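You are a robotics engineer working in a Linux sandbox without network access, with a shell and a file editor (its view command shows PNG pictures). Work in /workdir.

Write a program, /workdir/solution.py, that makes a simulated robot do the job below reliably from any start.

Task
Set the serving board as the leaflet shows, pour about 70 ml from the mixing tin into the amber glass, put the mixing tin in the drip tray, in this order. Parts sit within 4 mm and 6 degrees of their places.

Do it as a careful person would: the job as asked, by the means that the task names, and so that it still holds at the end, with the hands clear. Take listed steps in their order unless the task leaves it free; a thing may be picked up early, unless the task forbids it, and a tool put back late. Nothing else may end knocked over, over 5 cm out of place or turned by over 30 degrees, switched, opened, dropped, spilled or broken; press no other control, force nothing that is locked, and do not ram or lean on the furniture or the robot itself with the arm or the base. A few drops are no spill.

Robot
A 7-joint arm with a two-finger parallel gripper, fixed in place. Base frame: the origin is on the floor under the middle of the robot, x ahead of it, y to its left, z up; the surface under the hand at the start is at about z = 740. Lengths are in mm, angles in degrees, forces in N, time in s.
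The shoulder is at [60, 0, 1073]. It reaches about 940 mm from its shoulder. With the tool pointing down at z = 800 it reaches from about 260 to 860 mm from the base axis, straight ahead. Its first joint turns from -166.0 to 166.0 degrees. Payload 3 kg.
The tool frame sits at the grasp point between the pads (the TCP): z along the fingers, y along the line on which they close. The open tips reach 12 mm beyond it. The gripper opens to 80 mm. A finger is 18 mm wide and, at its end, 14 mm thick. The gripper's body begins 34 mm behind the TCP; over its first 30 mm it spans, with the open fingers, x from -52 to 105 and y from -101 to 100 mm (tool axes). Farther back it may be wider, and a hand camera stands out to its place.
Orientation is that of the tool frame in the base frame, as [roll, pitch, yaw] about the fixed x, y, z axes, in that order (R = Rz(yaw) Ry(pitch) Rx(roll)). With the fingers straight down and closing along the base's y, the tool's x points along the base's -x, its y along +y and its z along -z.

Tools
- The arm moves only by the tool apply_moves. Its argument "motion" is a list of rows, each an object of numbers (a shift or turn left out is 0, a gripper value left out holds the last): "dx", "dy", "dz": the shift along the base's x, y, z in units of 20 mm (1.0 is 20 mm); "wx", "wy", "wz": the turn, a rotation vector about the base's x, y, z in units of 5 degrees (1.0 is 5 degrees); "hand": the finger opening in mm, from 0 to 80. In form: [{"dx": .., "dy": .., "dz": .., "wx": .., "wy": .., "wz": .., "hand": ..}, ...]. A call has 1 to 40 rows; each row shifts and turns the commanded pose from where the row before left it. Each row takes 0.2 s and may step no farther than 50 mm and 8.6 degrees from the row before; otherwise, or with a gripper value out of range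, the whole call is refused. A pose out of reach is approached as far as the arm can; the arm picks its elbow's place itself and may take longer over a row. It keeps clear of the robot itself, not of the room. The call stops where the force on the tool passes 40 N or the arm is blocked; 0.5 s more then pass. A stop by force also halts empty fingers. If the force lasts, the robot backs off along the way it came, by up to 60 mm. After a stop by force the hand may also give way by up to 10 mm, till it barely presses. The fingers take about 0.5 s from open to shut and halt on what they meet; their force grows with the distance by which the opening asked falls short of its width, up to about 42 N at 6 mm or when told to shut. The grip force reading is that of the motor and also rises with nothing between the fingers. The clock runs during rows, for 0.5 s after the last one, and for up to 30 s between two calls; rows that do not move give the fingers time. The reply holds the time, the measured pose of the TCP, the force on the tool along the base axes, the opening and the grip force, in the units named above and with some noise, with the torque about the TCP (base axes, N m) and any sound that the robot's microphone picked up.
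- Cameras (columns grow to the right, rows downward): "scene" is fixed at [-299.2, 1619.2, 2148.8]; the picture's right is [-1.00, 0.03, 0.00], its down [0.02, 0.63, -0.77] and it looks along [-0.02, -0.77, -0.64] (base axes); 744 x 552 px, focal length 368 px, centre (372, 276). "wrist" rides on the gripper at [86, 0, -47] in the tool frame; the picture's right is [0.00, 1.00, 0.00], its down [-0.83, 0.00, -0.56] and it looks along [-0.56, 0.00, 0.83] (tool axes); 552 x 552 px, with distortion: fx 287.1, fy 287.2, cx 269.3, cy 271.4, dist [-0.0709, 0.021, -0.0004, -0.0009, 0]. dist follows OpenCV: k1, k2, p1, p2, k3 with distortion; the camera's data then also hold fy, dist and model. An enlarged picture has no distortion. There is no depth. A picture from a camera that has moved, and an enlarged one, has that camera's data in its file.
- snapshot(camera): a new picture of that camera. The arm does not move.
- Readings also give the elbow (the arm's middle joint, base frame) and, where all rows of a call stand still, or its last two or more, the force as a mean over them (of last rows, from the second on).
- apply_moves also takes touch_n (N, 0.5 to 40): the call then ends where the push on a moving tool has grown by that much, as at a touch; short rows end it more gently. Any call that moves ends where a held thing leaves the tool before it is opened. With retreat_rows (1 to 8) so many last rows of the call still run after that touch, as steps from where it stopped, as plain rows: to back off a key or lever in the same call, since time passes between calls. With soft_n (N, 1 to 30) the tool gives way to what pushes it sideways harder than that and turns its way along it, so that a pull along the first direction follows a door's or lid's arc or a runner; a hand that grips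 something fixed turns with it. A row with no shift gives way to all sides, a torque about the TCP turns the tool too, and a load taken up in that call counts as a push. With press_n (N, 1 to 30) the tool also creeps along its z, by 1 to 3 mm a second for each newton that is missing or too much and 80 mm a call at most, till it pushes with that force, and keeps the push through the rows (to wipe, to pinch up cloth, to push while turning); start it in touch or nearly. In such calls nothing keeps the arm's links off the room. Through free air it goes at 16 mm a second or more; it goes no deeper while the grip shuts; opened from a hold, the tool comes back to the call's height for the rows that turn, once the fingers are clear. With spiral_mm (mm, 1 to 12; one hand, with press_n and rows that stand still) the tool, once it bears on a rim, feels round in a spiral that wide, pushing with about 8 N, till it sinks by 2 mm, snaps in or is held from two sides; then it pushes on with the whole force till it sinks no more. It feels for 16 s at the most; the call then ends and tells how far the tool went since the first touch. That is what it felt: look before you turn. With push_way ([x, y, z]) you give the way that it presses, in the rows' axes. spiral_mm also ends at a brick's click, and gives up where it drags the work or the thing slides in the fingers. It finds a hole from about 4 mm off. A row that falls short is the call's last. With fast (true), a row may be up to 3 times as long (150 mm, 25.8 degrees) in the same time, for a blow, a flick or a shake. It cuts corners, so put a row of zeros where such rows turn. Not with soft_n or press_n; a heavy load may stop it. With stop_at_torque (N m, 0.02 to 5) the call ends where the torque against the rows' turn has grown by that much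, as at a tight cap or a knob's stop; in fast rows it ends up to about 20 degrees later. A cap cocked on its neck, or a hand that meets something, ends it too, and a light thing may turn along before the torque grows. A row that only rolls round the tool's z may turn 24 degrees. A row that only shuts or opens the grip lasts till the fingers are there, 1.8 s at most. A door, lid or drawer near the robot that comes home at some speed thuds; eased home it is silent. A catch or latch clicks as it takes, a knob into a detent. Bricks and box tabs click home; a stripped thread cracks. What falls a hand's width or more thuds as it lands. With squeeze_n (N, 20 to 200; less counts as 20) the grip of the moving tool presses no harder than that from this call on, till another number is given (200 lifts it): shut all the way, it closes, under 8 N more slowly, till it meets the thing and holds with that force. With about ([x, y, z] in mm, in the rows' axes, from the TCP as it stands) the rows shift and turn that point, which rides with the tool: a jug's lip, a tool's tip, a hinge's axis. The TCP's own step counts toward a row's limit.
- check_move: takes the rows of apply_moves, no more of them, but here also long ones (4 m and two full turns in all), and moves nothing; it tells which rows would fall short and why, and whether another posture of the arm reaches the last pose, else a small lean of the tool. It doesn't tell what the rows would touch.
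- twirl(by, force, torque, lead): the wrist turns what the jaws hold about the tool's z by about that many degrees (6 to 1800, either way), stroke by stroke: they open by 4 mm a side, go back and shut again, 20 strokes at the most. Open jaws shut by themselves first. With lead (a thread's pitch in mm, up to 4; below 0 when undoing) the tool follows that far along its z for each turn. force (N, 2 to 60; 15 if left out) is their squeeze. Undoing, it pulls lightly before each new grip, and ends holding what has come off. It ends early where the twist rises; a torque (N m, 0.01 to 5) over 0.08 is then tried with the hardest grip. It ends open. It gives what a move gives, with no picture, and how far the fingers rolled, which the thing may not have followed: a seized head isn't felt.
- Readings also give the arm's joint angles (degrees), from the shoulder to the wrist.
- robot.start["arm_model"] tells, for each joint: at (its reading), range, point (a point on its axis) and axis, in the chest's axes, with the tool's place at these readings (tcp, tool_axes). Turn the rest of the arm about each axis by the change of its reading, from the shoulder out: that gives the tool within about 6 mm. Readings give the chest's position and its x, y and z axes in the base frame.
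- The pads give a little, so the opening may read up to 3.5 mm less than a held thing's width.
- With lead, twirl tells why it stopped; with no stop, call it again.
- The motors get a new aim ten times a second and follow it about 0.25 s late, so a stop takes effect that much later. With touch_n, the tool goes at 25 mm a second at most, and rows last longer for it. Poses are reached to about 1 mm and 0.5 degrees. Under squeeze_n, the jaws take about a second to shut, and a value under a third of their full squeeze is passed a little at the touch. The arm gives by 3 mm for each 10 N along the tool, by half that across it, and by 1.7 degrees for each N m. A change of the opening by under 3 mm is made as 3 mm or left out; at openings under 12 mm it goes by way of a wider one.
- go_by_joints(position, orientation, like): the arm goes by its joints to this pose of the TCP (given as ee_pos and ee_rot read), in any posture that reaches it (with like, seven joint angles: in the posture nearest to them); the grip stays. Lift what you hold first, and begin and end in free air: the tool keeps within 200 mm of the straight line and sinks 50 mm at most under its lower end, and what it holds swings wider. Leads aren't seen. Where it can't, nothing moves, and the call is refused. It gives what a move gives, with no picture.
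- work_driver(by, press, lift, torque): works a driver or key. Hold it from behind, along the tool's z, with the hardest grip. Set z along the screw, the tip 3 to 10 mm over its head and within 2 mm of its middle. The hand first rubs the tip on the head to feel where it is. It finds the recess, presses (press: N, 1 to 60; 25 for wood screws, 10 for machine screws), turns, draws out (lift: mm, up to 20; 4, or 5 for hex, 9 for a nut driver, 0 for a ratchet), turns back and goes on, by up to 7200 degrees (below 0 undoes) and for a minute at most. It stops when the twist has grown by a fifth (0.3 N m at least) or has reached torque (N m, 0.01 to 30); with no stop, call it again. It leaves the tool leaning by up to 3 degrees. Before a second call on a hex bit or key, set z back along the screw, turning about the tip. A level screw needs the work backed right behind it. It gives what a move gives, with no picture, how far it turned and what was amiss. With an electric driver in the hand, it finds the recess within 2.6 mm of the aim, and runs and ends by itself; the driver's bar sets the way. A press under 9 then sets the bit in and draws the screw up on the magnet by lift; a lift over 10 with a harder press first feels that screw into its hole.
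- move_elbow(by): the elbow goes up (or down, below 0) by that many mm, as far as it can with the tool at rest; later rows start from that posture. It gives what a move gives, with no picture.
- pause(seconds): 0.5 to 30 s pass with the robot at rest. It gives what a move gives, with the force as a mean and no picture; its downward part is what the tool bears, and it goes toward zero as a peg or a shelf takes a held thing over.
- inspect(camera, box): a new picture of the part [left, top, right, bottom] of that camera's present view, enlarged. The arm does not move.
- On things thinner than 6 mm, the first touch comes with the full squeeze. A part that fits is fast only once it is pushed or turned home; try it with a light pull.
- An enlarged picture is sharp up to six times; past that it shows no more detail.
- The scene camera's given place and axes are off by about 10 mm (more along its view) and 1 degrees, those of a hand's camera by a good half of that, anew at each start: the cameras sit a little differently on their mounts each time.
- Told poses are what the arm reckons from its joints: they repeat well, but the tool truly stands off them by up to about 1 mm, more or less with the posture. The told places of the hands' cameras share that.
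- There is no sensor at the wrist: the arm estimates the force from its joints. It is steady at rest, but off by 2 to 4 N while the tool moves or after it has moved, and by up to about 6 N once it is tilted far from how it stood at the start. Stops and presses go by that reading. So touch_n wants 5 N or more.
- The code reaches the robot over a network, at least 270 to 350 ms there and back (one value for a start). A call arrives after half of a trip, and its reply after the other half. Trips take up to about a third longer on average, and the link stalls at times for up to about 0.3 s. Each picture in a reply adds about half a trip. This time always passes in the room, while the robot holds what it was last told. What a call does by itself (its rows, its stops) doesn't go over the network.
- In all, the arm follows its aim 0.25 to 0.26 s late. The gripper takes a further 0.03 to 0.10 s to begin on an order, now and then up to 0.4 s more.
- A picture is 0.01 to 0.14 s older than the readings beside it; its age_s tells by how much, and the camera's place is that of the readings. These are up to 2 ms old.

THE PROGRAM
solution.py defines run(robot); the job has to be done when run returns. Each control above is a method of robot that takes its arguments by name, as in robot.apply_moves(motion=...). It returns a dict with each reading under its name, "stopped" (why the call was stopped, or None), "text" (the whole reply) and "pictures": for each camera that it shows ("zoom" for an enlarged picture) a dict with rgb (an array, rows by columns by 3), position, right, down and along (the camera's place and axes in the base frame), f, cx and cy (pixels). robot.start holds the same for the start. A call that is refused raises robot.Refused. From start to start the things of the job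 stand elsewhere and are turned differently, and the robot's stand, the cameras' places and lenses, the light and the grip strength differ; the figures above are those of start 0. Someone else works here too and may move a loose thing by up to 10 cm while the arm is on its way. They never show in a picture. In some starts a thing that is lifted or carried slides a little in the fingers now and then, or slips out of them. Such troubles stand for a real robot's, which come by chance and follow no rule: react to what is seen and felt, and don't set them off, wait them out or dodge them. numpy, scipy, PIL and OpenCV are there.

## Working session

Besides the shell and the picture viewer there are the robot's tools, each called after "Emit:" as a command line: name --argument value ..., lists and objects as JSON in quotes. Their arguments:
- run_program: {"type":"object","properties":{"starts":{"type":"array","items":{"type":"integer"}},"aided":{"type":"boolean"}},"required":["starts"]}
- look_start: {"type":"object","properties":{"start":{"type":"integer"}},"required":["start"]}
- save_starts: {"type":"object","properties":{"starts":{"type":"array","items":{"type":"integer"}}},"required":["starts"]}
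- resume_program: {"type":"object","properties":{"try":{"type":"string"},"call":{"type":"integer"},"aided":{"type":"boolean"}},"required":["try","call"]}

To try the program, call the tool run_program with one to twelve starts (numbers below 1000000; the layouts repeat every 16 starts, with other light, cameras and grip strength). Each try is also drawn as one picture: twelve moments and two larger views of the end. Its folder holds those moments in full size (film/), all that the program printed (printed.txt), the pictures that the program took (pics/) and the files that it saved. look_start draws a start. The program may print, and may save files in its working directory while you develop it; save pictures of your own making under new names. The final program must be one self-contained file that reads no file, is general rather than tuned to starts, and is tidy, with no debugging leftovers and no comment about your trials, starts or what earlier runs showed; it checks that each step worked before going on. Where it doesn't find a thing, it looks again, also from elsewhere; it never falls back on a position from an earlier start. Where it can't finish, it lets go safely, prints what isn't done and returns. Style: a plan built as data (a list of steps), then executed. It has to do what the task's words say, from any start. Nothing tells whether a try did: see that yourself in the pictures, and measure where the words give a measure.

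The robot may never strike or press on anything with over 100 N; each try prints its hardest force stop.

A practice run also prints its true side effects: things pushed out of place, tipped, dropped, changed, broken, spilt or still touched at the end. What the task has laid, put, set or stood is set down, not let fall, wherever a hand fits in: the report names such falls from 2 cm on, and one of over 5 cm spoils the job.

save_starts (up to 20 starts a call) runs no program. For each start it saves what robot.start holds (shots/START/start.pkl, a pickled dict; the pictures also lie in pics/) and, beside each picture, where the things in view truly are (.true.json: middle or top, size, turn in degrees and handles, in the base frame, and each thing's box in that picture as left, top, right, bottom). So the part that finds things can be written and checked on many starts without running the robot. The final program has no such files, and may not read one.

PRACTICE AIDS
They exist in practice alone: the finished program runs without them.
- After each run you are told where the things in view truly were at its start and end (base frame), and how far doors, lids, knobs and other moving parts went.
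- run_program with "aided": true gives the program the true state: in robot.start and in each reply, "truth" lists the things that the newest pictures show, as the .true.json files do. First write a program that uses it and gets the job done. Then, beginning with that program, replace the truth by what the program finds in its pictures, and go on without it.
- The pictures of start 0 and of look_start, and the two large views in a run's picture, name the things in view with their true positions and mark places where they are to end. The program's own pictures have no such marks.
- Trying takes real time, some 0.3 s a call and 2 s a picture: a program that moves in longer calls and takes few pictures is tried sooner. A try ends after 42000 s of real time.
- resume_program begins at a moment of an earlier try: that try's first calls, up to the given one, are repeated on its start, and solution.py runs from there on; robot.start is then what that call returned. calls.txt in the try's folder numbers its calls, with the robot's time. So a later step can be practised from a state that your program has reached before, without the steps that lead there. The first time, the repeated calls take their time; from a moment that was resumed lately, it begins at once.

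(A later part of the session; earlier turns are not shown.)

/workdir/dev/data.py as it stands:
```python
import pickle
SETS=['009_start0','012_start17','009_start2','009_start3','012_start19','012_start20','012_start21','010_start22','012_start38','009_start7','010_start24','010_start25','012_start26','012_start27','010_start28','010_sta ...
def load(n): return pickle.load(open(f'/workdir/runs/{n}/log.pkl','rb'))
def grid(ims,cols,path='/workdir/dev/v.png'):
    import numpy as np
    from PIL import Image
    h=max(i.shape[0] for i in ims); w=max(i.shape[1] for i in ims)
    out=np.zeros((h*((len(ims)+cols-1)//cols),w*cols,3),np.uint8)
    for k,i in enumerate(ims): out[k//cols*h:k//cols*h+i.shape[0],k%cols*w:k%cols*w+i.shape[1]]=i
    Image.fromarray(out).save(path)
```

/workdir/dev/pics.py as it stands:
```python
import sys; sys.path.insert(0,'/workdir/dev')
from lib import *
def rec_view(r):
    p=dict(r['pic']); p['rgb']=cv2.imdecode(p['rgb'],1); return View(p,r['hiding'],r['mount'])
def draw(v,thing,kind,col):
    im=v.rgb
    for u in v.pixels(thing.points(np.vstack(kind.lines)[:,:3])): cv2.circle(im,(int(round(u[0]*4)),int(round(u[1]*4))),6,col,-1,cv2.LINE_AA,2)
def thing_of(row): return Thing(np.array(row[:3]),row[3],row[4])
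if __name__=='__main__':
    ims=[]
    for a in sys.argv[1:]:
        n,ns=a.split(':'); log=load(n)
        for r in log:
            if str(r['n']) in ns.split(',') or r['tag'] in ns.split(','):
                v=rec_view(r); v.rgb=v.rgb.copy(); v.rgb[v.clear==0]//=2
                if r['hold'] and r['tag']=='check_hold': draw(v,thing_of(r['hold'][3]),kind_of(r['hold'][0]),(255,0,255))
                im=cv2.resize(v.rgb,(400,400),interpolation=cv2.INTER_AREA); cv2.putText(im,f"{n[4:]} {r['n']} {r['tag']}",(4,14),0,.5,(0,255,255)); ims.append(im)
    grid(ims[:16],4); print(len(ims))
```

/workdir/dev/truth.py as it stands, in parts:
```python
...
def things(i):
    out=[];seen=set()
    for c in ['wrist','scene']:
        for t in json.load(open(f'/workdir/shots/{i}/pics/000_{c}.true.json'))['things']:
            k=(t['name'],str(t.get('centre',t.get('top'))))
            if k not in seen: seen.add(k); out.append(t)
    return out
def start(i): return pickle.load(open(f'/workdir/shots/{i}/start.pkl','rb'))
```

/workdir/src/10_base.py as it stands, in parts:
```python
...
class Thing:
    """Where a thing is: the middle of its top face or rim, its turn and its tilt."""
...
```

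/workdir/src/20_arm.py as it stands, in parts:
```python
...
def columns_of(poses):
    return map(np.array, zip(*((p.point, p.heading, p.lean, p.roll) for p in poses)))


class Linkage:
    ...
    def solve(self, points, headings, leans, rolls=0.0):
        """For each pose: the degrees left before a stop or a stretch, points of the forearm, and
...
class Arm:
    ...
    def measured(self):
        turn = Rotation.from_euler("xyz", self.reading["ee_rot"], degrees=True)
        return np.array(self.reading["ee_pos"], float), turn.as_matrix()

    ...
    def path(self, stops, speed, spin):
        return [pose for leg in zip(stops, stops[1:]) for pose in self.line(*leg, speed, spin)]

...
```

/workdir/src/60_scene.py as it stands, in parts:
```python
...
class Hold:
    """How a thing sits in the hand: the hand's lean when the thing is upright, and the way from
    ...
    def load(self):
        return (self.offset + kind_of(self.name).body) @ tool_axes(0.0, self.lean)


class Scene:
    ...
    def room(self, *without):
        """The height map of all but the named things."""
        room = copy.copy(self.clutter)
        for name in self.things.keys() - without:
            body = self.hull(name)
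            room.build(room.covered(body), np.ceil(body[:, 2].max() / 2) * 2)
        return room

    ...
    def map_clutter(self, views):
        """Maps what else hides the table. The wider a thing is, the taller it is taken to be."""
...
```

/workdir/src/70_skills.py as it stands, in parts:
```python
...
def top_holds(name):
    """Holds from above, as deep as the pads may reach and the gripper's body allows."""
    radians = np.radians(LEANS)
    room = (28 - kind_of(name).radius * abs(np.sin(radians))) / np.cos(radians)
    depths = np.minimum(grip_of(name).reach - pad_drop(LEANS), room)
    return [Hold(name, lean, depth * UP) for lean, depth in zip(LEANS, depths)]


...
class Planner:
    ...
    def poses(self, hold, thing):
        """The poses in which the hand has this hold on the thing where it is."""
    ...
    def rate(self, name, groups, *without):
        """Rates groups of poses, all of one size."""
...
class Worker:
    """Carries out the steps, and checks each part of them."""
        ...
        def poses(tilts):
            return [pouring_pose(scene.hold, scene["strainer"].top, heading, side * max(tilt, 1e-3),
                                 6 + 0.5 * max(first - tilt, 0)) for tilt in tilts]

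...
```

Emit:
run_program --starts '[0,2,3,5]' --aided true

```text
start 0: the program ran to its end; ended at 421 s after 217 calls; force stops 0; side effects: none; picture: runs/015_start0/film.png
truly, at the start (base frame, mm): serving board middle [634.0, 179.0, 752.0], turned -86.0 degrees; amber glass middle [755.0, 392.0, 810.0], turned -177.0 degrees; soda glass middle [752.0, 201.0, 810.0], turned -73.0 degrees; ice block middle [478.0, 461.0, 758.0], turned -104.0 degrees; ice block middle [463.0, 403.0, 758.0], turned -104.0 degrees; ice block middle [536.0, 447.0, 758.0], turned -104.0 degrees; ice block middle [522.0, 389.0, 758.0], turned -104.0 degrees; ice block middle [594.0, 433.0, 758.0], turned -104.0 degrees; ice block middle [580.0, 374.0, 758.0], turned -104.0 degrees; cone strainer middle [482.0, -71.0, 758.0], turned 7.0 degrees; garnish lime middle [449.0, 139.0, 752.0], turned 168.0 degrees; mixing tin middle [564.0, -85.0, 803.0], turned 4.0 degrees; serve drips top [797.0, 37.0, 744.0], turned 173.0 degrees
truly, at the end (base frame, mm): serving board middle [634.0, 179.0, 752.0], turned -86.0 degrees; amber glass middle [645.0, 159.0, 822.0], turned -83.0 degrees; soda glass middle [752.0, 201.0, 810.0], turned -73.0 degrees; ice block middle [478.0, 461.0, 758.0], turned -104.0 degrees; ice block middle [463.0, 403.0, 758.0], turned -104.0 degrees; ice block middle [536.0, 447.0, 758.0], turned -104.0 degrees; ice block middle [522.0, 389.0, 758.0], turned -104.0 degrees; ice block middle [594.0, 433.0, 758.0], turned -104.0 degrees; ice block middle [580.0, 374.0, 758.0], turned -104.0 degrees; cone strainer middle [646.0, 159.0, 884.0], turned -152.0 degrees; garnish lime middle [650.0, 86.0, 764.0], turned 82.0 degrees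; mixing tin middle [468.0, 181.0, 803.0], turned 49.0 degrees; serve drips top [797.0, 37.0, 744.0], turned 173.0 degrees; strainer rest middle [472.0, -7.0, 760.0], turned -67.0 degrees; bitters box middle [595.0, -155.0, 756.0], turned -90.0 degrees; shipping label middle [728.0, -200.0, 815.0], turned -90.0 degrees
9.4 181.9 910.2]  err [0.4 0.9 0.7] yaw 35 tilt 1
   [301|152] hold True [ 4.  0. 55.] 75.0 op 51.7 42.3 top [469.3 182.  910.2]  err [0.3 1.  0.7] yaw 35 tilt 1
   [301|153] volume 106.6
   [301|153] tip turn -70 -1 67.7 80.6
   [314|157] hold True [ 4.  0. 55.] 75.0 op 51.7 42.0 top [ 627.9  145.1 1015.5]  err [ 0.   1.4 -0.4] yaw 18 tilt 62
Trouble with 70 ml in the amber glass: row 34 steps farther than a row can; nothing moved.
   [321|161] hold True [ 4.  0. 55.] 75.0 op 51.7 42.2 top [ 627.4  145.5 1076.4]  err [-0.5  0.8  0.5] yaw 18 tilt 62
   [321|162] volume 134.5
   [321|162] tip turn -70 -1 61.9 80.6
   [333|166] hold True [ 4.  0. 55.] 75.0 op 51.7 41.8 top [ 625.8  144.  1014.7]  err [-0.6  1.3  0.7] yaw 22 tilt 56
Trouble with 70 ml in the amber glass: row 39 steps farther than a row can; nothing moved.
   [340|170] hold True [ 4.  0. 55.] 75.0 op 51.7 41.5 top [ 625.5  144.1 1080.9]  err [-0.9  1.4 -0.1] yaw 22 tilt 56
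Trouble with 70 ml in the amber glass: the level in the tin cannot be seen.
   [346|175] hold True [ 4.  0. 55.] 75.0 op 51.7 41.9 top [ 625.5  144.1 1080.9]  err [-0.9  1.4 -0.1] yaw 22 tilt 56
Trouble with 70 ml in the amber glass: the level in the tin cannot be seen.
   [352|180] hold True [ 4.  0. 55.] 75.0 op 51.7 41.5 top [ 625.5  144.1 1080.9]  err [-0.9  1.4 -0.1] yaw 22 tilt 56
Trouble with 70 ml in the amber glass: the level in the tin cannot be seen.
   [358|185] hold True [ 4.  0. 55.] 75.0 op 51.7 42.3 top [ 625.5  144.1 1080.9]  err [-0.9  1.4 -0.1] yaw 22 tilt 56
Trouble with 70 ml in the amber glass: the level in the tin cannot be seen.
   [364|190] hold True [ 4.  0. 55.] 75.0 op 51.7 42.0 top [ 625.5  144.1 1080.9]  err [-0.9  1.4 -0.1] yaw 22 tilt 56
Trouble with 70 ml in the amber glass: the level in the tin cannot be seen.
   [369|195] hold True [ 4.  0. 55.] 75.0 op 51.7 42.0 top [ 625.5  144.1 1080.9]  err [-0.9  1.4 -0.1] yaw 22 tilt 56
Trouble with 70 ml in the amber glass: the level in the tin cannot be seen.
   [389|201] stopped: in row 17: the force on the tool changed by as much  [-0.5, -0.8, 5.5] [469.2, 186.1, 810.3]
   [389|201] release [468.8 182.2 865.3]  err [-0.2  1.2 -0.2] yaw 35 tilt 0 j [31. 46. 13.]
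Not done: 70 ml in the amber glass; the mixing tin in the drip tray.
   [407|208] joints [ -6.  -8.  38. 132. -19.  48.  79.] [ 32.  -6.   1. 132. -24.  49.  83.] [-0.2  0.5  0.6]
   [417|212] joints [ 48. -10. -50. 132.  15.  47. -76.] [ -1.  -6.  -2. 132.  24.  50. -83.] [ 0.1 -0.4  0.1]

start 2: the program ran to its end; ended at 518 s after 241 calls; force stops 0; side effects: none; picture: runs/015_start2/film.png
truly, at the start (base frame, mm): serving board middle [214.0, 567.0, 752.0], turned -45.0 degrees; amber glass middle [316.0, 664.0, 810.0], turned 50.0 degrees; soda glass middle [122.0, 471.0, 810.0], turned 77.0 degrees; ice block middle [-36.0, 683.0, 758.0], turned -38.0 degrees; ice block middle [11.0, 647.0, 758.0], turned -38.0 degrees; ice block middle [0.0, 731.0, 758.0], turned -38.0 degrees; ice block middle [48.0, 694.0, 758.0], turned -38.0 degrees; ice block middle [37.0, 778.0, 758.0], turned -38.0 degrees; ice block middle [84.0, 742.0, 758.0], turned -38.0 degrees; cone strainer middle [325.0, 411.0, 762.0], turned -140.0 degrees; garnish lime middle [403.0, 595.0, 752.0], turned 105.0 degrees; mixing tin middle [382.0, 341.0, 803.0], turned -48.0 degrees; serve drips top [431.0, 443.0, 744.0], turned 46.0 degrees
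truly, at the end (base frame, mm): serving board middle [214.0, 567.0, 752.0], turned -45.0 degrees; amber glass middle [234.0, 561.0, 822.0], turned 65.0 degrees; soda glass middle [122.0, 471.0, 810.0], turned 77.0 degrees; ice block middle [-36.0, 683.0, 758.0], turned -38.0 degrees; ice block middle [11.0, 647.0, 758.0], turned -38.0 degrees; ice block middle [0.0, 731.0, 758.0], turned -38.0 degrees; ice block middle [48.0, 694.0, 758.0], turned -38.0 degrees; ice block middle [37.0, 778.0, 758.0], turned -38.0 degrees; ice block middle [84.0, 742.0, 758.0], turned -38.0 degrees; cone strainer middle [339.0, 376.0, 758.0], turned -147.0 degrees; garnish lime middle [286.0, 508.0, 764.0], turned -104.0 degrees; mixing tin middle [382.0, 341.0, 803.0], turned -48.0 degrees; serve drips top [431.0, 443.0, 744.0], turned 46.0 degrees; strainer rest middle [276.0, 346.0, 760.0], turned -45.0 degrees; drip tray middle [431.0, 443.0, 746.0], turned 46.0 degrees; bitters box middle [460.0, 311.0, 756.0], turned -45.0 degrees
 strainer.
   [248|120] joints [ 92.  -9. -20. 116.  -3.  78.  -2.] [ 70.  -8.   0. 116.  -0.  78.  -4.] [-0.3 -0.   0.5]
   [264|134] survey mount [ 5.9 -4.3  5.1  0.  -0.8 -0.4] {'board': 0.84, 'driay': 1.26, 'iceay': 1.13, 'ambss': 0.0, 'limme': 0.0, 'strer': 1.16, 'ice 0': 1.13, 'strst': 1.16, 'mixin': 0.99, 'ice 1': 0.98, 'ice 2': 0.98, 'sodss': 0.92, 'ice 3': 0.92, 'ice 4': 0.9, 'ice 5': 0.78}
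Trouble with the strainer on the amber glass: the hand has no room for the strainer.
   [314|157] survey mount [ 5.9 -4.3  5.1  0.  -0.8 -0.4] {'board': 0.85, 'driay': 1.24, 'iceay': 1.15, 'ambss': 0.0, 'limme': 0.0, 'strer': 1.17, 'ice 0': 1.12, 'mixin': 1.04, 'ice 1': 1.02, 'strst': 1.09, 'ice 2': 0.97, 'ice 3': 0.92, 'sodss': 0.92, 'ice 4': 0.88, 'ice 5': 0.83}
Trouble with the strainer on the amber glass: the hand has no room for the strainer.
   [352|167] joints [103. -19. -26. 124.  -8.  78.   5.] [ 73. -16.   1. 124.  -0.  77.  -2.] [ 0.1 -0.3  0.1]
   [367|181] survey mount [ 5.9 -4.3  5.1  0.  -0.8 -0.4] {'board': 0.83, 'driay': 1.25, 'iceay': 1.13, 'ambss': 0.0, 'limme': 0.0, 'strer': 1.16, 'mixin': 1.1, 'strst': 1.15, 'ice 0': 1.05, 'ice 1': 1.03, 'ice 2': 0.99, 'ice 3': 0.99, 'sodss': 0.96, 'ice 4': 0.86, 'ice 5': 0.85}
Trouble with the strainer on the amber glass: the hand has no room for the strainer.
   [420|204] survey mount [ 5.9 -4.3  5.1  0.  -0.8 -0.4] {'board': 0.84, 'driay': 1.25, 'iceay': 1.14, 'ambss': 0.0, 'limme': 0.0, 'strer': 1.18, 'ice 0': 1.1, 'strst': 1.11, 'ice 1': 1.01, 'mixin': 0.95, 'sodss': 0.93, 'ice 2': 0.93, 'ice 3': 0.92, 'ice 4': 0.84, 'ice 5': 0.74}
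Trouble with the strainer on the amber glass: the hand has no room for the strainer.
   [457|214] joints [101. -14. -20. 121.  -4.  77.   8.] [ 82. -13.  -2. 121.  -0.  77.   4.] [-0.2  0.   0.5]
   [473|228] survey mount [ 5.9 -4.3  5.1  0.  -0.8 -0.4] {'board': 0.86, 'driay': 1.24, 'iceay': 1.16, 'ambss': 0.0, 'limme': 0.0, 'strer': 1.17, 'mixin': 1.12, 'ice 0': 1.07, 'ice 1': 1.07, 'ice 2': 1.07, 'strst': 1.08, 'sodss': 0.96, 'ice 3': 0.94, 'ice 4': 0.93, 'ice 5': 0.91}
Trouble with the strainer on the amber glass: the hand has no room for the strainer.
Not done: the strainer on the amber glass; 70 ml in the amber glass; the mixing tin in the drip tray.
   [504|234] joints [ 43. -14.  47. 136. -11.  47.  74.] [ 92. -10.  -0. 135. -25.  49.  84.] [-0.4 -0.5  0.3]
   [514|238] joints [116. -20. -60. 136.   2.  46. -67.] [ 54.  -9.   0. 135.  25.  49. -84.] [ 0.1  0.4 -0.2]

start 3: the program ran to its end; ended at 394 s after 203 calls; force stops 0; side effects: none; picture: runs/015_start3/film.png
truly, at the start (base frame, mm): serving board middle [349.0, 604.0, 752.0], turned -44.0 degrees; amber glass middle [336.0, 462.0, 810.0], turned -72.0 degrees; soda glass middle [301.0, 833.0, 810.0], turned -91.0 degrees; ice block middle [93.0, 694.0, 758.0], turned -39.0 degrees; ice block middle [140.0, 656.0, 758.0], turned -39.0 degrees; ice block middle [131.0, 741.0, 758.0], turned -39.0 degrees; ice block middle [178.0, 703.0, 758.0], turned -39.0 degrees; ice block middle [168.0, 787.0, 758.0], turned -39.0 degrees; ice block middle [215.0, 750.0, 758.0], turned -39.0 degrees; cone strainer middle [211.0, 588.0, 762.0], turned 72.0 degrees; garnish lime middle [542.0, 471.0, 752.0], turned -154.0 degrees; mixing tin middle [461.0, 785.0, 803.0], turned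 -14.0 degrees; serve drips top [565.0, 628.0, 744.0], turned -66.0 degrees
truly, at the end (base frame, mm): serving board middle [349.0, 604.0, 752.0], turned -44.0 degrees; amber glass middle [372.0, 597.0, 822.0], turned -70.0 degrees; soda glass middle [301.0, 833.0, 810.0], turned -91.0 degrees; ice block middle [93.0, 694.0, 758.0], turned -39.0 degrees; ice block middle [140.0, 656.0, 758.0], turned -39.0 degrees; ice block middle [131.0, 741.0, 758.0], turned -39.0 degrees; ice block middle [178.0, 703.0, 758.0], turned -39.0 degrees; ice block middle [168.0, 787.0, 758.0], turned -39.0 degrees; ice block middle [215.0, 750.0, 758.0], turned -39.0 degrees; cone strainer middle [372.0, 598.0, 884.0], turned 103.0 degrees; garnish lime middle [424.0, 546.0, 764.0], turned 42.0 degrees; mixing tin middle [259.0, 535.0, 803.0], turned -73.0 degrees; serve drips top [565.0, 628.0, 744.0], turned -66.0 degrees; strainer rest middle [417.0, 417.0, 760.0], turned -45.0 degrees; whiskey stones box middle [523.0, 304.0, 753.0], turned -45.0 degrees; bitters box middle [601.0, 382.0, 756.0], turned -45.0 degrees
ase [257.8 536.7 864.7]  err [-2.2  0.7 -0.8] yaw -32 tilt 1 j [ 85.  26. -10.]
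   [262|128] take mixing tin [ 4.  0. 55.] lean 75 turn -120
   [269|133] examine mixing tin 1.19 [258.8 536.2 865.    0.    0. ]  err [-0.2  1.2 -0.5] yaw -17 tilt 0
   [274|137] confirm mixing tin 1.26 [258.8 536.4 865.    0.    0. ]  err [-0.2  1.4 -0.5] yaw -17 tilt 0
   [286|143] hold True [ 4.  0. 55.] 75.0 op 52.1 36.9 top [259.3 536.3 911.2]  err [0.3 0.3 1.7] yaw 23 tilt 0
   [289|145] hold True [ 4.  0. 55.] 75.0 op 52.1 37.3 top [258.9 536.4 910.7]  err [-1.1  0.4  1.2] yaw 23 tilt 0
   [289|146] volume 103.0
   [289|146] tip turn -40 -1 68.3 81.3
   [304|150] hold True [ 4.  0. 55.] 75.0 op 52.1 37.0 top [ 380.9  576.9 1016.2]  err [-1.9  1.   0.7] yaw 12 tilt 62
Trouble with 70 ml in the amber glass: row 34 steps farther than a row can; nothing moved.
   [310|154] hold True [ 4.  0. 55.] 75.0 op 52.1 36.3 top [ 380.6  577.1 1076.5]  err [-1.   1.1  0.3] yaw 12 tilt 62
Trouble with 70 ml in the amber glass: the level in the tin cannot be seen.
   [316|159] hold True [ 4.  0. 55.] 75.0 op 52.1 36.9 top [ 380.6  577.1 1076.5]  err [-1.   1.1  0.3] yaw 12 tilt 62
Trouble with 70 ml in the amber glass: the level in the tin cannot be seen.
   [322|164] hold True [ 4.  0. 55.] 75.0 op 52.1 37.5 top [ 380.6  577.1 1076.5]  err [-1.   1.1  0.3] yaw 12 tilt 62
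Trouble with 70 ml in the amber glass: the level in the tin cannot be seen.
   [328|169] hold True [ 4.  0. 55.] 75.0 op 52.1 36.9 top [ 380.6  577.1 1076.5]  err [-1.   1.1  0.3] yaw 12 tilt 62
Trouble with 70 ml in the amber glass: the level in the tin cannot be seen.
   [334|174] hold True [ 4.  0. 55.] 75.0 op 52.1 36.2 top [ 380.6  577.1 1076.5]  err [-1.   1.1  0.3] yaw 12 tilt 62
Trouble with 70 ml in the amber glass: the level in the tin cannot be seen.
   [340|179] hold True [ 4.  0. 55.] 75.0 op 52.1 36.8 top [ 380.6  577.1 1076.5]  err [-1.   1.1  0.3] yaw 12 tilt 62
Trouble with 70 ml in the amber glass: the level in the tin cannot be seen.
   [346|184] hold True [ 4.  0. 55.] 75.0 op 52.1 36.7 top [ 380.6  577.1 1076.5]  err [-1.   1.1  0.3] yaw 12 tilt 62
Trouble with 70 ml in the amber glass: the level in the tin cannot be seen.
   [366|190] stopped: in row 16: the force on the tool changed by as much  [-0.6, 2.3, -1.1] [256.0, 539.0, 810.8]
   [366|190] release [258.3 535.9 865.8]  err [-0.7  0.9  0.3] yaw 23 tilt 0 j [ 96.  63. -14.]
Not done: 70 ml in the amber glass; the mixing tin in the drip tray.

start 5: the program ran to its end; ended at 390 s after 216 calls; force stops 0; side effects: none; picture: runs/015_start5/film.png
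truly, at the start (base frame, mm): serving board middle [263.0, 641.0, 752.0], turned -42.0 degrees; amber glass middle [361.0, 737.0, 810.0], turned 19.0 degrees; soda glass middle [181.0, 568.0, 810.0], turned 33.0 degrees; ice block middle [21.0, 766.0, 758.0], turned -51.0 degrees; ice block middle [59.0, 719.0, 758.0], turned -51.0 degrees; ice block middle [68.0, 803.0, 758.0], turned -51.0 degrees; ice block middle [106.0, 757.0, 758.0], turned -51.0 degrees; ice block middle [115.0, 841.0, 758.0], turned -51.0 degrees; ice block middle [152.0, 794.0, 758.0], turned -51.0 degrees; cone strainer middle [449.0, 425.0, 762.0], turned -78.0 degrees; garnish lime middle [257.0, 479.0, 752.0], turned -52.0 degrees; mixing tin middle [440.0, 550.0, 803.0], turned 73.0 degrees; serve drips top [519.0, 648.0, 744.0], turned -45.0 degrees
truly, at the end (base frame, mm): serving board middle [263.0, 641.0, 752.0], turned -42.0 degrees; amber glass middle [285.0, 636.0, 822.0], turned 157.0 degrees; soda glass middle [181.0, 568.0, 810.0], turned 33.0 degrees; ice block middle [21.0, 766.0, 758.0], turned -51.0 degrees; ice block middle [59.0, 719.0, 758.0], turned -51.0 degrees; ice block middle [68.0, 803.0, 758.0], turned -51.0 degrees; ice block middle [106.0, 757.0, 758.0], turned -51.0 degrees; ice block middle [115.0, 841.0, 758.0], turned -51.0 degrees; ice block middle [152.0, 794.0, 758.0], turned -51.0 degrees; cone strainer middle [285.0, 636.0, 884.0], turned -46.0 degrees; garnish lime middle [339.0, 587.0, 764.0], turned -50.0 degrees; mixing tin middle [531.0, 500.0, 803.0], turned 37.0 degrees; serve drips top [519.0, 648.0, 744.0], turned -45.0 degrees; strainer rest middle [346.0, 417.0, 760.0], turned -45.0 degrees; bitters box middle [530.0, 382.0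, 756.0], turned -45.0 degrees; whiskey stones box middle [452.0, 304.0, 753.0], turned -45.0 degrees
0.9  0.6 -0.5] yaw -42 tilt 0
   [274|150] hold True [ 4.  0. 55.] 75.0 op 52.0 26.2 top [529.9 502.  908.4]  err [-1.1  1.  -1.1] yaw -40 tilt 0
   [276|152] hold True [ 4.  0. 55.] 75.0 op 52.0 25.8 top [530.  501.9 908.9]  err [-1.   0.9 -0.6] yaw -40 tilt 0
   [276|153] volume 106.0
   [276|153] tip turn -90 1 67.8 80.7
   [290|157] hold True [ 4.  0. 55.] 75.0 op 52.0 26.3 top [ 292.7  657.2 1014.1]  err [-0.9  1.1 -0.4] yaw -23 tilt 61
Trouble with 70 ml in the amber glass: row 34 steps farther than a row can; nothing moved.
   [296|161] hold True [ 4.  0. 55.] 75.0 op 52.0 26.6 top [ 293.   657.1 1075.1]  err [-0.7  1.  -0.5] yaw -22 tilt 61
   [296|162] volume 137.1
   [296|162] tip turn -90 1 61.2 80.7
   [308|166] hold True [ 4.  0. 55.] 75.0 op 52.0 25.3 top [ 293.3  659.9 1013.3]  err [-0.6  1.1 -0.6] yaw -27 tilt 55
Trouble with 70 ml in the amber glass: row 40 steps farther than a row can; nothing moved.
   [315|170] hold True [ 4.  0. 55.] 75.0 op 52.0 26.1 top [ 293.1  660.2 1080. ]  err [-0.8  1.4 -0.9] yaw -27 tilt 55
Trouble with 70 ml in the amber glass: the level in the tin cannot be seen.
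   [321|175] hold True [ 4.  0. 55.] 75.0 op 52.0 26.0 top [ 293.1  660.2 1080. ]  err [-0.8  1.4 -0.9] yaw -27 tilt 55
Trouble with 70 ml in the amber glass: the level in the tin cannot be seen.
   [326|180] hold True [ 4.  0. 55.] 75.0 op 52.0 25.8 top [ 293.1  660.2 1080. ]  err [-0.8  1.4 -0.9] yaw -27 tilt 55
Trouble with 70 ml in the amber glass: the level in the tin cannot be seen.
   [332|185] hold True [ 4.  0. 55.] 75.0 op 52.0 26.3 top [ 293.1  660.2 1080. ]  err [-0.8  1.4 -0.9] yaw -27 tilt 55
Trouble with 70 ml in the amber glass: the level in the tin cannot be seen.
   [338|190] hold True [ 4.  0. 55.] 75.0 op 52.0 25.9 top [ 293.1  660.2 1080. ]  err [-0.8  1.4 -0.9] yaw -27 tilt 55
Trouble with 70 ml in the amber glass: the level in the tin cannot be seen.
   [343|195] hold True [ 4.  0. 55.] 75.0 op 52.0 26.2 top [ 293.1  660.2 1080. ]  err [-0.8  1.4 -0.9] yaw -27 tilt 55
Trouble with 70 ml in the amber glass: the level in the tin cannot be seen.
   [361|201] stopped: in row 14: the force on the tool changed by as much  [0.9, -1.2, -0.5] [526.6, 501.5, 817.0]
   [361|201] release [530.  501.6 872. ]  err [-3.   0.6  6.5] yaw -35 tilt 2 j [ 67.  45. -10.]
Not done: 70 ml in the amber glass; the mixing tin in the drip tray.
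   [379|208] joints [ 64.   5.  23. 119. -27.  51.  82.] [ 79.   4.   7. 119. -25.  51.  80.] [ 0.2  0.3 -0.3]
```

```bash
cd /workdir && sed -n '1,45p' runs/015_start2/printed.txt | cut -c1-200; grep -h -E "pinch|lime|board" runs/015_start{0,3,5}/printed.txt | cut -c1-130; tail -32 runs/015_start5/printed.txt | grep -v Trouble | cut -c1-140
```

```text
   [15|7] joints [ 11. -24. -25. 117.  -9.  91.   9.] [-20. -22.   0. 117.   0.  90.  -0.] [-0.3 -0.2  0. ]
   [27|10] joints [-42. -31. 112.  87.  39.  83.  82.] [84. 15.  2. 89. 10. 74. 98.] [-0.3  0.2 -0.3]
   [48|23] survey mount [ 5.9 -4.3  5.1  0.  -0.8 -0.4] {'board': 1.15, 'driay': 1.23, 'iceay': 1.16, 'limme': 1.4, 'strer': 1.21, 'mixin': 1.06, 'strst': 1.12, 'ambss': 1.04, 'sodss': 0.96, 'ice 0': 
   [48|23] take amber glass [ 0.  0. 20.] lean 0 turn 171
   [78|27] examine amber glass 1.08 [315.9 663.6 880.    0.    0. ]  err [-0.1 -0.4  0. ] yaw 40 tilt 0
   [80|29] confirm amber glass 1.11 [316.  664.2 880.    0.    0. ]  err [0.  0.2 0. ] yaw 40 tilt 0
   [88|34] hold False [ 0.  0. 20.] 0.0 op 58.0 42.7 top [315.7 663.8 923.8]  err [-0.3 -0.2 -1.2] yaw 10 tilt 0
   [93|38] hold False [ 0.  0. 20.] 0.0 op 58.0 42.3 top [ 234.2  560.9 1050.9]  err [ 0.2 -0.1 -0.1] yaw 10 tilt 0
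   [93|39] confirm board 1.18 [213.5 567.1 764.  -44.8   0. ]  err [-0.5  0.1  0. ] yaw 0 tilt 0
   [102|43] release [234.4 560.5 891.4]  err [ 0.4 -0.5 -0.6] yaw 10 tilt 0 j [ 83.  23. -11.]
   [108|47] confirm board 1.14 [213.7 567.2 764.  -45.    0. ]  err [-0.3  0.2  0. ] yaw 0 tilt 0
   [108|48] confirm amber glass 1.26 [ 234.9  561.5  891.8 -104.9    0. ]  err [ 0.9  0.5 -0.2] yaw 10 tilt 0
   [108|48] confirm amber glass 1.26 [ 234.9  561.5  892.  -104.9    0. ]  err [0.9 0.5 0. ] yaw 10 tilt 0
Done: the amber glass in the middle recess.
   [108|48] take lime [-0.  -0.  -4.9] lean 20 turn -30
   [120|53] examine lime 1.21 [402.9 595.3 763.5   0.    0. ]  err [-0.1  0.3 -0.2] yaw -15 tilt 0
   [123|56] confirm lime 1.30 [403.  595.2 763.5   0.    0. ]  err [ 0.   0.2 -0.2] yaw -15 tilt 0
   [132|63] pinch 49.5 5.5
   [133|65] hold True [-0.  -0.  -4.9] 20.0 op 49.5 5.0 top [402.3 595.9 808.2]  err [-0.7 -0.1  0.5] yaw 15 tilt 0
   [148|70] hold True [-0.  -0.  -4.9] 20.0 op 49.5 5.2 top [286.8 509.  934.9]  err [ 0.8 -0.   0.2] yaw 15 tilt 1
   [148|71] confirm board 0.93 [213.7 567.2 764.  -45.    0. ]  err [-0.3  0.2  0. ] yaw 0 tilt 0
   [157|75] stopped: in row 13: the force on the tool changed by as much  [-1.0, -1.0, 1.2] [286.7, 508.2, 780.6]
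   [157|75] release [286.7 508.2 775.7]  err [ 0.7  0.2 -0. ] yaw 14 tilt 1 j [ 75.  35. -13.]
   [165|79] joints [ 75.  15. -22. 102.  22.  78.  46.] [ 55.  14.   0. 102.  17.  76.  49.] [ 0.1 -0.4  0.3]
   [165|80] confirm board 0.98 [213.7 566.7 764.  -44.8   0. ]  err [-0.3 -0.3  0. ] yaw 0 tilt 0
   [165|81] confirm lime 1.43 [ 285.7  507.4  776.4 -179.8    0. ]  err [-0.3 -0.6  0.6] yaw 14 tilt 0
   [165|81] confirm lime 1.43 [ 285.7  507.4  775.5 -179.8    0. ]  err [-0.3 -0.6 -0.2] yaw 14 tilt 0
Done: the lime in the small recess.
   [165|81] take strainer [-0.  -0.  -0.9] lean 10 turn -147
   [175|86] examine strainer 1.04 [333.  392.5 773.2 105.   51.7]  err [-0.4 -0.6  1.3] yaw -18 tilt 51
Trouble with the strainer on the amber glass: the strainer has shifted.
Trouble with the strainer on the amber glass: the hand has no room for the strainer.
   [187|90] joints [ 69.  10.  22.  97.   6.  71. 103.] [ 85.  10.   4.  97.  10.  71. 101.] [-0.4 -0.   0.3]
   [210|110] survey mount [ 5.9 -4.3  5.1  0.  -0.8 -0.4] {'board': 0.86, 'driay': 1.24, 'iceay': 1.15, 'ambss': 0.0, 'limme': 0.0, 'strer': 1.17, 'mixin': 1.14, 'ice 0': 1.07, 'ice 1': 1.04, 'strst':
Trouble with the strainer on the amber glass: the hand has no room for the strainer.
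   [248|120] joints [ 92.  -9. -20. 116.  -3.  78.  -2.] [ 70.  -8.   0. 116.  -0.  78.  -4.] [-0.3 -0.   0.5]
   [264|134] survey mount [ 5.9 -4.3  5.1  0.  -0.8 -0.4] {'board': 0.84, 'driay': 1.26, 'iceay': 1.13, 'ambss': 0.0, 'limme': 0.0, 'strer': 1.16, 'ice 0': 1.13, 'strst': 1.16, 'mixin': 0.99, 'ice 1':
Trouble with the strainer on the amber glass: the hand has no room for the strainer.
   [314|157] survey mount [ 5.9 -4.3  5.1  0.  -0.8 -0.4] {'board': 0.85, 'driay': 1.24, 'iceay': 1.15, 'ambss': 0.0, 'limme': 0.0, 'strer': 1.17, 'ice 0': 1.12, 'mixin': 1.04, 'ice 1': 1.02, 'strst':
Trouble with the strainer on the amber glass: the hand has no room for the strainer.
   [352|167] joints [103. -19. -26. 124.  -8.  78.   5.] [ 73. -16.   1. 124.  -0.  77.  -2.] [ 0.1 -0.3  0.1]
   [367|181] survey mount [ 5.9 -4.3  5.1  0.  -0.8 -0.4] {'board': 0.83, 'driay': 1.25, 'iceay': 1.13, 'ambss': 0.0, 'limme': 0.0, 'strer': 1.16, 'mixin': 1.1, 'strst': 1.15, 'ice 0': 1.05, 'ice 1': 
Trouble with the strainer on the amber glass: the hand has no room for the strainer.
   [420|204] survey mount [ 5.9 -4.3  5.1  0.  -0.8 -0.4] {'board': 0.84, 'driay': 1.25, 'iceay': 1.14, 'ambss': 0.0, 'limme': 0.0, 'strer': 1.18, 'ice 0': 1.1, 'strst': 1.11, 'ice 1': 1.01, 'mixin': 
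Trouble with the strainer on the amber glass: the hand has no room for the strainer.
   [45|23] survey mount [ 5.8 -4.5  5.5  0.3  0.  -0.5] {'board': 1.32, 'driay': 1.25, 'iceay': 1.18, 'limme': 1.25, 'strst': 1.24
   [100|42] confirm board 0.71 [633.6 178.  764.  -86.1   0. ]  err [-0.4 -1.   0. ] yaw -0 tilt 0
   [117|51] confirm board 1.18 [633.6 178.  764.  -86.2   0. ]  err [-0.4 -1.   0. ] yaw -0 tilt 0
   [117|52] take lime [-0.  -0.  -4.9] lean 20 turn -155
   [131|57] examine lime 1.44 [448.5 138.3 763.5   0.    0. ]  err [-0.5 -0.7 -0.2] yaw 12 tilt 0
   [133|59] confirm lime 1.42 [448.5 138.5 763.5   0.    0. ]  err [-0.5 -0.5 -0.2] yaw 12 tilt 0
   [146|69] pinch 50.3 2.1
   [160|77] confirm board 1.09 [633.5 178.2 764.  -86.2   0. ]  err [-0.5 -0.8  0. ] yaw -0 tilt 0
   [173|83] confirm board 1.08 [634.  177.6 764.  -86.1   0. ]  err [ 0.  -1.4  0. ] yaw -0 tilt 0
   [173|84] confirm lime 1.43 [650.4  85.  776.2 138.9   0. ]  err [ 0.4 -1.   0.5] yaw -33 tilt 0
   [173|84] confirm lime 1.43 [650.4  85.  775.5 138.9   0. ]  err [ 0.4 -1.  -0.2] yaw -33 tilt 0
Done: the lime in the small recess.
   [50|23] survey mount [ -2.5   0.3 -10.3  -0.2   0.4   0.5] {'board': 1.18, 'driay': 1.3, 'iceay': 1.21, 'limme': 1.41, 'strer':
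   [97|41] confirm board 1.33 [349.6 604.4 764.  -43.6   0. ]  err [0.6 0.4 0. ] yaw 0 tilt 0
   [112|48] confirm board 1.28 [350.  604.3 764.  -43.8   0. ]  err [1.  0.3 0. ] yaw 0 tilt 0
   [112|49] take lime [-0.  -0.  -4.9] lean 20 turn -59
   [124|54] examine lime 1.45 [540.4 472.8 763.5   0.    0. ]  err [-1.6  1.8 -0.2] yaw -26 tilt 0
   [128|58] confirm lime 1.45 [540.4 472.6 763.5   0.    0. ]  err [-1.6  1.6 -0.2] yaw -26 tilt 0
   [137|64] pinch 49.7 4.2
   [152|72] confirm board 1.22 [348.6 604.2 764.  -43.6   0. ]  err [-0.4  0.2  0. ] yaw 0 tilt 0
   [168|80] confirm board 1.14 [349.9 603.7 764.  -43.6   0. ]  err [ 0.9 -0.3  0. ] yaw 0 tilt 0
   [168|81] confirm lime 1.42 [ 423.9  546.   777.1 -179.1    0. ]  err [-0.1 -0.   1.4] yaw -41 tilt 0
   [168|81] confirm lime 1.42 [ 423.9  546.1  775.5 -179.1    0. ]  err [-0.1  0.1 -0.2] yaw -41 tilt 0
Done: the lime in the small recess.
   [47|23] survey mount [-4.4  0.5 -7.4  0.3  0.3  0.2] {'board': 1.15, 'driay': 1.14, 'iceay': 1.16, 'limme': 1.29, 'strer': 1.12
   [99|42] confirm board 1.03 [262.1 641.3 764.  -41.9   0. ]  err [-0.9  0.3  0. ] yaw 0 tilt 0
   [114|50] confirm board 1.02 [262.1 641.1 764.  -42.2   0. ]  err [-0.9  0.1  0. ] yaw -0 tilt 0
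   [114|51] take lime [-0.  -0.  -3.9] lean 10 turn 112
   [123|56] examine lime 1.29 [255.4 479.8 763.5   0.    0. ]  err [-1.6  0.8 -0.2] yaw -38 tilt 0
   [126|60] confirm lime 1.34 [255.2 479.6 763.5   0.    0. ]  err [-1.8  0.6 -0.2] yaw -38 tilt 0
   [138|69] pinch 50.8 1.7
   [147|76] confirm board 0.99 [261.9 641.3 764.  -42.2   0. ]  err [-1.1  0.3  0. ] yaw -0 tilt 0
   [162|84] confirm board 0.97 [262.4 641.3 764.  -42.1   0. ]  err [-0.6  0.3  0. ] yaw -0 tilt 0
   [162|85] confirm lime 1.39 [ 337.9  586.8  775.9 -177.5    0. ]  err [-1.1 -0.2  0.1] yaw -37 tilt 0
   [162|85] confirm lime 1.39 [ 337.9  586.8  775.5 -177.5    0. ]  err [-1.1 -0.2 -0.2] yaw -37 tilt 0
Done: the lime in the small recess.
   [239|132] stopped: in row 17: the force on the tool changed by as much  [1.0, -1.5, -2.2] [530.5, 501.1, 846.1]
   [239|132] release [530.4 501.1 864.7]  err [-0.6  0.1 -0.8] yaw -42 tilt 0 j [ 54.  44. -11.]
   [243|134] take mixing tin [ 4.  0. 55.] lean 75 turn -45
   [258|140] examine mixing tin 1.28 [530.1 501.6 865.    0.    0. ]  err [-0.9  0.6 -0.5] yaw -42 tilt 0
   [261|144] confirm mixing tin 1.29 [530.1 501.6 865.    0.    0. ]  err [-0.9  0.6 -0.5] yaw -42 tilt 0
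   [274|150] hold True [ 4.  0. 55.] 75.0 op 52.0 26.2 top [529.9 502.  908.4]  err [-1.1  1.  -1.1] yaw -40 tilt 0
   [276|152] hold True [ 4.  0. 55.] 75.0 op 52.0 25.8 top [530.  501.9 908.9]  err [-1.   0.9 -0.6] yaw -40 tilt 0
   [276|153] volume 106.0
   [276|153] tip turn -90 1 67.8 80.7
   [290|157] hold True [ 4.  0. 55.] 75.0 op 52.0 26.3 top [ 292.7  657.2 1014.1]  err [-0.9  1.1 -0.4] yaw -23 tilt 61
   [296|161] hold True [ 4.  0. 55.] 75.0 op 52.0 26.6 top [ 293.   657.1 1075.1]  err [-0.7  1.  -0.5] yaw -22 tilt 61
   [296|162] volume 137.1
   [296|162] tip turn -90 1 61.2 80.7
   [308|166] hold True [ 4.  0. 55.] 75.0 op 52.0 25.3 top [ 293.3  659.9 1013.3]  err [-0.6  1.1 -0.6] yaw -27 tilt 55
   [315|170] hold True [ 4.  0. 55.] 75.0 op 52.0 26.1 top [ 293.1  660.2 1080. ]  err [-0.8  1.4 -0.9] yaw -27 tilt 55
   [321|175] hold True [ 4.  0. 55.] 75.0 op 52.0 26.0 top [ 293.1  660.2 1080. ]  err [-0.8  1.4 -0.9] yaw -27 tilt 55
   [326|180] hold True [ 4.  0. 55.] 75.0 op 52.0 25.8 top [ 293.1  660.2 1080. ]  err [-0.8  1.4 -0.9] yaw -27 tilt 55
   [332|185] hold True [ 4.  0. 55.] 75.0 op 52.0 26.3 top [ 293.1  660.2 1080. ]  err [-0.8  1.4 -0.9] yaw -27 tilt 55
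   [338|190] hold True [ 4.  0. 55.] 75.0 op 52.0 25.9 top [ 293.1  660.2 1080. ]  err [-0.8  1.4 -0.9] yaw -27 tilt 55
   [343|195] hold True [ 4.  0. 55.] 75.0 op 52.0 26.2 top [ 293.1  660.2 1080. ]  err [-0.8  1.4 -0.9] yaw -27 tilt 55
   [361|201] stopped: in row 14: the force on the tool changed by as much  [0.9, -1.2, -0.5] [526.6, 501.5, 817.0]
   [361|201] release [530.  501.6 872. ]  err [-3.   0.6  6.5] yaw -35 tilt 2 j [ 67.  45. -10.]
Not done: 70 ml in the amber glass; the mixing tin in the drip tray.
   [379|208] joints [ 64.   5.  23. 119. -27.  51.  82.] [ 79.   4.   7. 119. -25.  51.  80.] [ 0.2  0.3 -0.3]
```

View /workdir/runs/015_start2/film.png

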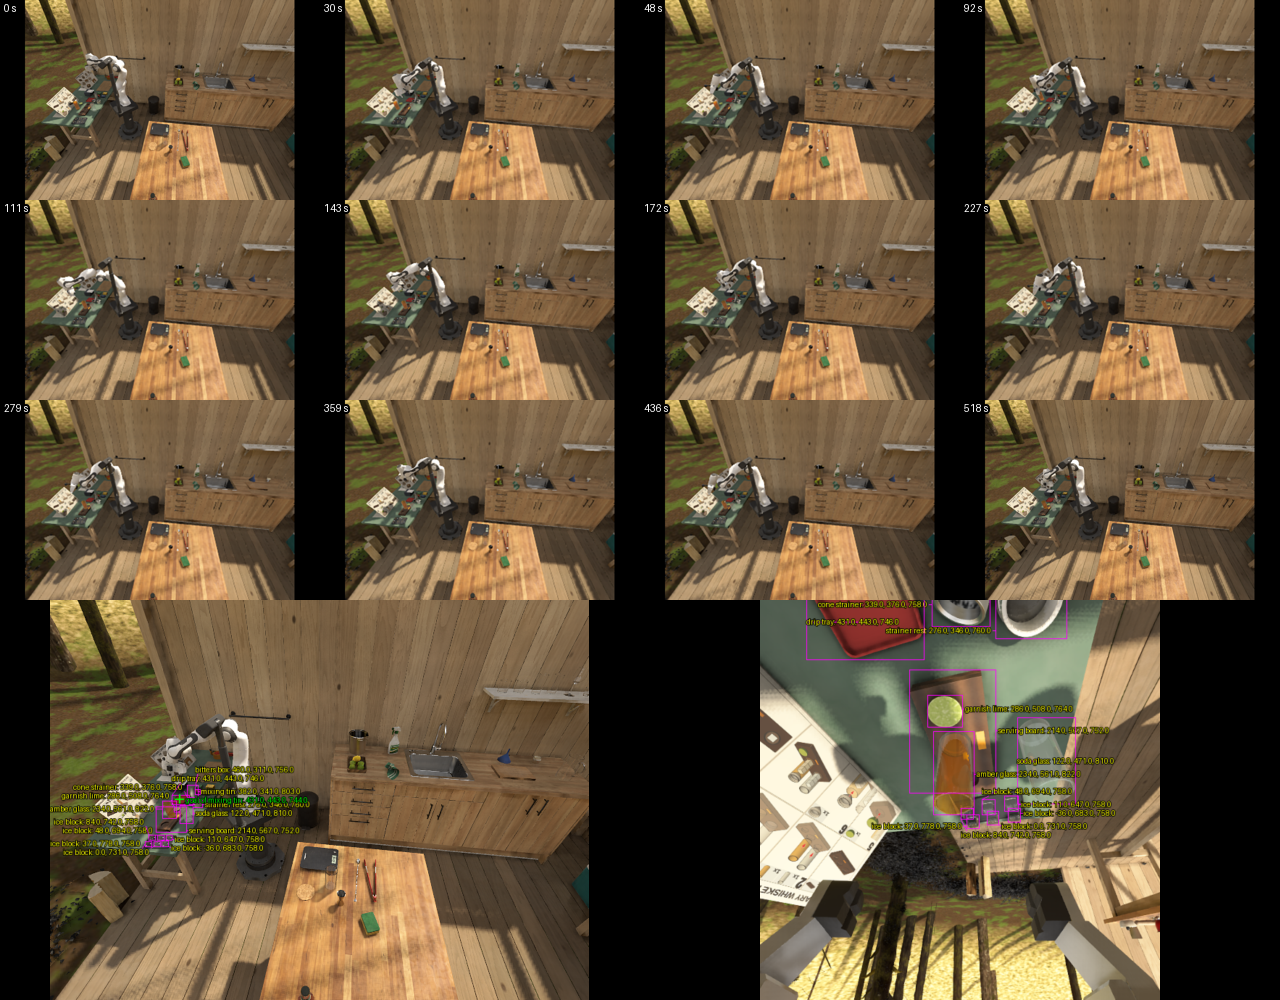

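```bash
cd /workdir && cat dev/plan_test.py | head -40; cat > dev/replay.py <<'E'
import sys; sys.path.insert(0,'/workdir/dev')
from pics import *
import pickle
class FakeRobot:
    Refused=RuntimeError
    def __init__(s,n):
        k=int(n.split('start')[1])%16; s.start=pickle.load(open(f'/workdir/shots/{k}/start.pkl','rb'))
def scene_at(n,call):
    log=[r for r in load(n) if r['n']<=call]; w=Worker(FakeRobot(n)); s=w.scene; r=log[-1]
    s.things={k:thing_of(v) for k,v in r['things'].items()}; s.mount=r['mount']
    last=max(i for i,x in enumerate(log) if x['tag']=='survey'); first=last
    while first and log[first-1]['tag']=='survey': first-=1
    views=[]
    for x in log[first:last+1]:
        if 'dist' in x['pic']: x=dict(x,mount=s.mount); views.append(rec_view(x))
    now=s.things; nxt=[x for x in load(n) if x['n']>log[last]['n'] and 'board' in x['things']]
    s.things={k:thing_of(v) for k,v in nxt[0]['things'].items()} if nxt else now
    s.map_clutter(views); s.things=now
    w.arm.reading=r['reading']; w.arm.aim=w.arm.measured()
    if r['hold']: s.hold=Hold(*r['hold'][:3])
    return w
def show_room(s,*without,file='/workdir/dev/v.png'):
    h=s.room(*without).heights; im=cv2.applyColorMap(np.clip((h-735)*1.5,0,255).astype(np.uint8),cv2.COLORMAP_JET); im[h==0]=40; im[(h==0)&s.table]=90
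    cv2.imwrite(file,cv2.resize(im[::-1],None,fx=1.3,fy=1.3,interpolation=cv2.INTER_NEAREST))
E
cat > /tmp/a.py <<'E'
import sys; sys.path.insert(0,'/workdir/dev')
from replay import *
w=scene_at('015_start2',86); s=w.scene; p=w.planner
s.things['strainer']=Thing(np.array([333,392.5,773.2]),105.,51.7)
holds=top_holds('strainer'); picks=[p.poses(h,s['strainer']) for h in holds]
print([round(q.lean) for g in picks for q in g])
for wo in [(),('mixing tin',),('mixing tin','strainer rest'),('mixing tin','strainer rest','drip tray','lime','board')]:
    print(wo,p.rate('strainer',picks,*wo).ravel())
print(p.linkage.solve(*columns_of(sum(picks,[])))[0])
show_room(s)
E
python /tmp/a.py
```

```text
import sys; sys.path.insert(0,'/workdir/dev')
from lib import *
class R: pass
def scene_of(n):
    log=load(n); m=mount_of(n,log); T,ice=truth_of(log,11); r=R(); r.start=log[0]
    w=Worker(r); S=w.scene; V=[view_of(x,m) for x in log if x['tag']=='survey']
    S.identify(V,np.array(T['board']['centre'])+[8,-6,0]); S.map_clutter(V+[view_of(x,m) for x in log if x['tag']=='sweep'])
    return w,T,ice
def one(n):
    t0=time.time(); w,T,ice=scene_of(n); S,P=w.scene,w.planner
    errs={k:round(min(apart(kind_of(k).middle(t),x['centre']) for x in (ice if k.startswith('ice block') else [T[k]]))) for k,t in S.things.items()}
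    out=f"{n[4:]:8} found {len(errs)} maxerr {max(errs.values())} {time.time()-t0:.0f}s\n    "; t0=time.time()
    for st in PLAN:
        if st.skill is Worker.pour:
            r,_,h,p=P.side_grip([S['mixing tin']]); out+=f"\n    side {r:.0f} turn {P.turn(p):.0f} pours "+str({k:(round(v[0]),round(wrap(v[1]-P.linkage.bearing(S['strainer'].top))),v[2]) for k,v in P.pours(h).items()})
            if r<7:
                sp=w.spots('mixing tin',S['board'].top)[:240]; r,pl,h,p=P.side_grip(sp[::1+len(sp)//80]); out+=f" staged {r:.0f} at {pl.top[:2]} top {P.top_grip('mixing tin',pl)[0]:.0f}"; S.things['mixing tin']=pl
            w.arm.aim=(p.point,p.axes); S.hold=h; out+=f" tray direct {P.put_down([PLAN[-1].goal(S)],'drip tray')[0]:.0f} "; S.hold=None
            continue
        g=st.goal(S); names=[k for k in S.things if k.rstrip(' 0123456789')==st.name]
        r,h,p=max((P.top_grip(k,g,st.onto) for k in names),key=lambda x:x[0])
        out+=f"{st.name[:3]} {r:.0f}/{p.lean:.0f}"+(f"T{h.lean:.0f}" if p.lean!=h.lean else '')+' '
        if r<3: out+=f"(no tin {P.top_grip(h.name,g,st.onto,'mixing tin')[0]:.0f}) "
        if st.skill is Worker.drop: del S.things[h.name]
        else: S.things[st.name]=g
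    return out+f'{time.time()-t0:.0f}s'
if __name__=='__main__':
    from multiprocessing import Pool
    cv2.setNumThreads(1)
    with Pool(2) as p:
        for o in p.imap(one,[s for s in SETS if len(sys.argv)<2 or any(s.endswith('start'+a) for a in sys.argv[1:])]): print(o,flush=True)
[-82, 22, -72, 32, -62, 42, -52, 52, -42, 62, -32, 72, -22, 82, -12, 92]
() [-95.  -13.  -71.8 -13.8 -69.4 -13.2 -68.5 -22.5 -66.3 -32.2 -62.6 -59.2 -56.7 -91.9 -46.7 -89.7]
('mixing tin',) [-95.  -13.  -71.8 -13.8 -69.4 -13.2 -68.5 -22.5 -66.3 -32.2 -62.6 -59.2 -56.7 -91.9 -46.7 -89.7]
('mixing tin', 'strainer rest') [-95.    6.3 -71.8   5.2 -69.4   4.7 -68.5 -22.5 -66.3 -32.2 -62.6 -59.2 -56.7 -91.9 -46.7 -89.7]
('mixing tin', 'strainer rest', 'drip tray', 'lime', 'board') [-95.   18.3 -71.8  16.1 -69.4   4.7 -68.5 -22.5 -66.3 -32.2 -62.6 -59.2 -56.7 -91.9 -46.7 -89.7]
[-39.   41.4 -40.2  52.1 -40.7  58.8 -40.4  57.5 -39.3  51.5 -37.1  44.8 -33.5  37.8 -27.2  30.4]
```

```bash
cd /workdir && cat > /tmp/a.py <<'E'
import sys; sys.path.insert(0,'/workdir/dev')
from data import *
for r in load('015_start2'):
    if 40<r['n']<100:
        t=[t for t in r['truth'] if t['name']=='cone strainer']
        print(r['n'],round(r['t']),r['tag'],r['reading']['ee_pos'],[(x['centre'],x['tilt']) for x in t])
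E
python /tmp/a.py; cat runs/015_start2/calls.txt | sed -n 78,88p
```

```text
47 108 put [250.3, 623.0, 1048.8] [([325.0, 411.0, 762.0], 0)]
48 108 put [250.3, 623.0, 1048.8] [([325.0, 411.0, 762.0], 0)]
51 117 check_neighbours [402.0, 595.3, 1049.2] [([325.0, 411.0, 762.0], 0)]
53 120 examine [401.7, 595.6, 808.2] [([325.0, 411.0, 762.0], 0)]
56 123 take [403.2, 595.2, 786.6] [([325.0, 411.0, 762.0], 0)]
65 133 check_hold [402.3, 595.9, 813.1] [([325.0, 411.0, 762.0], 0)]
68 146 check_neighbours [287.1, 509.5, 1049.5] [([325.0, 411.0, 762.0], 0)]
70 148 check_hold [286.8, 509.0, 939.8] [([325.0, 411.0, 762.0], 0)]
71 148 put [286.8, 509.0, 939.8] [([325.0, 411.0, 762.0], 0)]
80 165 put [351.3, 507.9, 1050.3] [([325.0, 411.0, 762.0], 0)]
81 165 put [351.3, 507.9, 1050.3] [([325.0, 411.0, 762.0], 0)]
84 172 check_neighbours [324.8, 411.1, 1049.6] [([325.0, 411.0, 762.0], 0)]
86 175 examine [325.1, 411.2, 830.0] [([338.0, 376.0, 758.0], 51)]
91 187 survey [42.4, 622.6, 1139.4] [([339.0, 376.0, 758.0], 52)]
92 187 survey [42.4, 622.6, 1139.4] [([339.0, 376.0, 758.0], 52)]
94 190 survey [-23.7, 485.7, 1132.2] [([339.0, 376.0, 758.0], 52)]
95 190 survey [-23.7, 485.7, 1132.2] [([339.0, 376.0, 758.0], 52)]
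97 194 survey [155.3, 448.1, 1146.1] [([339.0, 376.0, 758.0], 52)]
98 194 survey [155.3, 448.1, 1146.1] [([339.0, 376.0, 758.0], 52)]
78 163.3 s apply_moves
79 164.9 s go_by_joints
80 165.2 s inspect
81 165.8 s inspect
82 167.4 s apply_moves
83 172.0 s apply_moves
84 172.3 s snapshot
85 175.0 s apply_moves
86 175.3 s inspect
87 178.5 s apply_moves
88 180.1 s apply_moves
```

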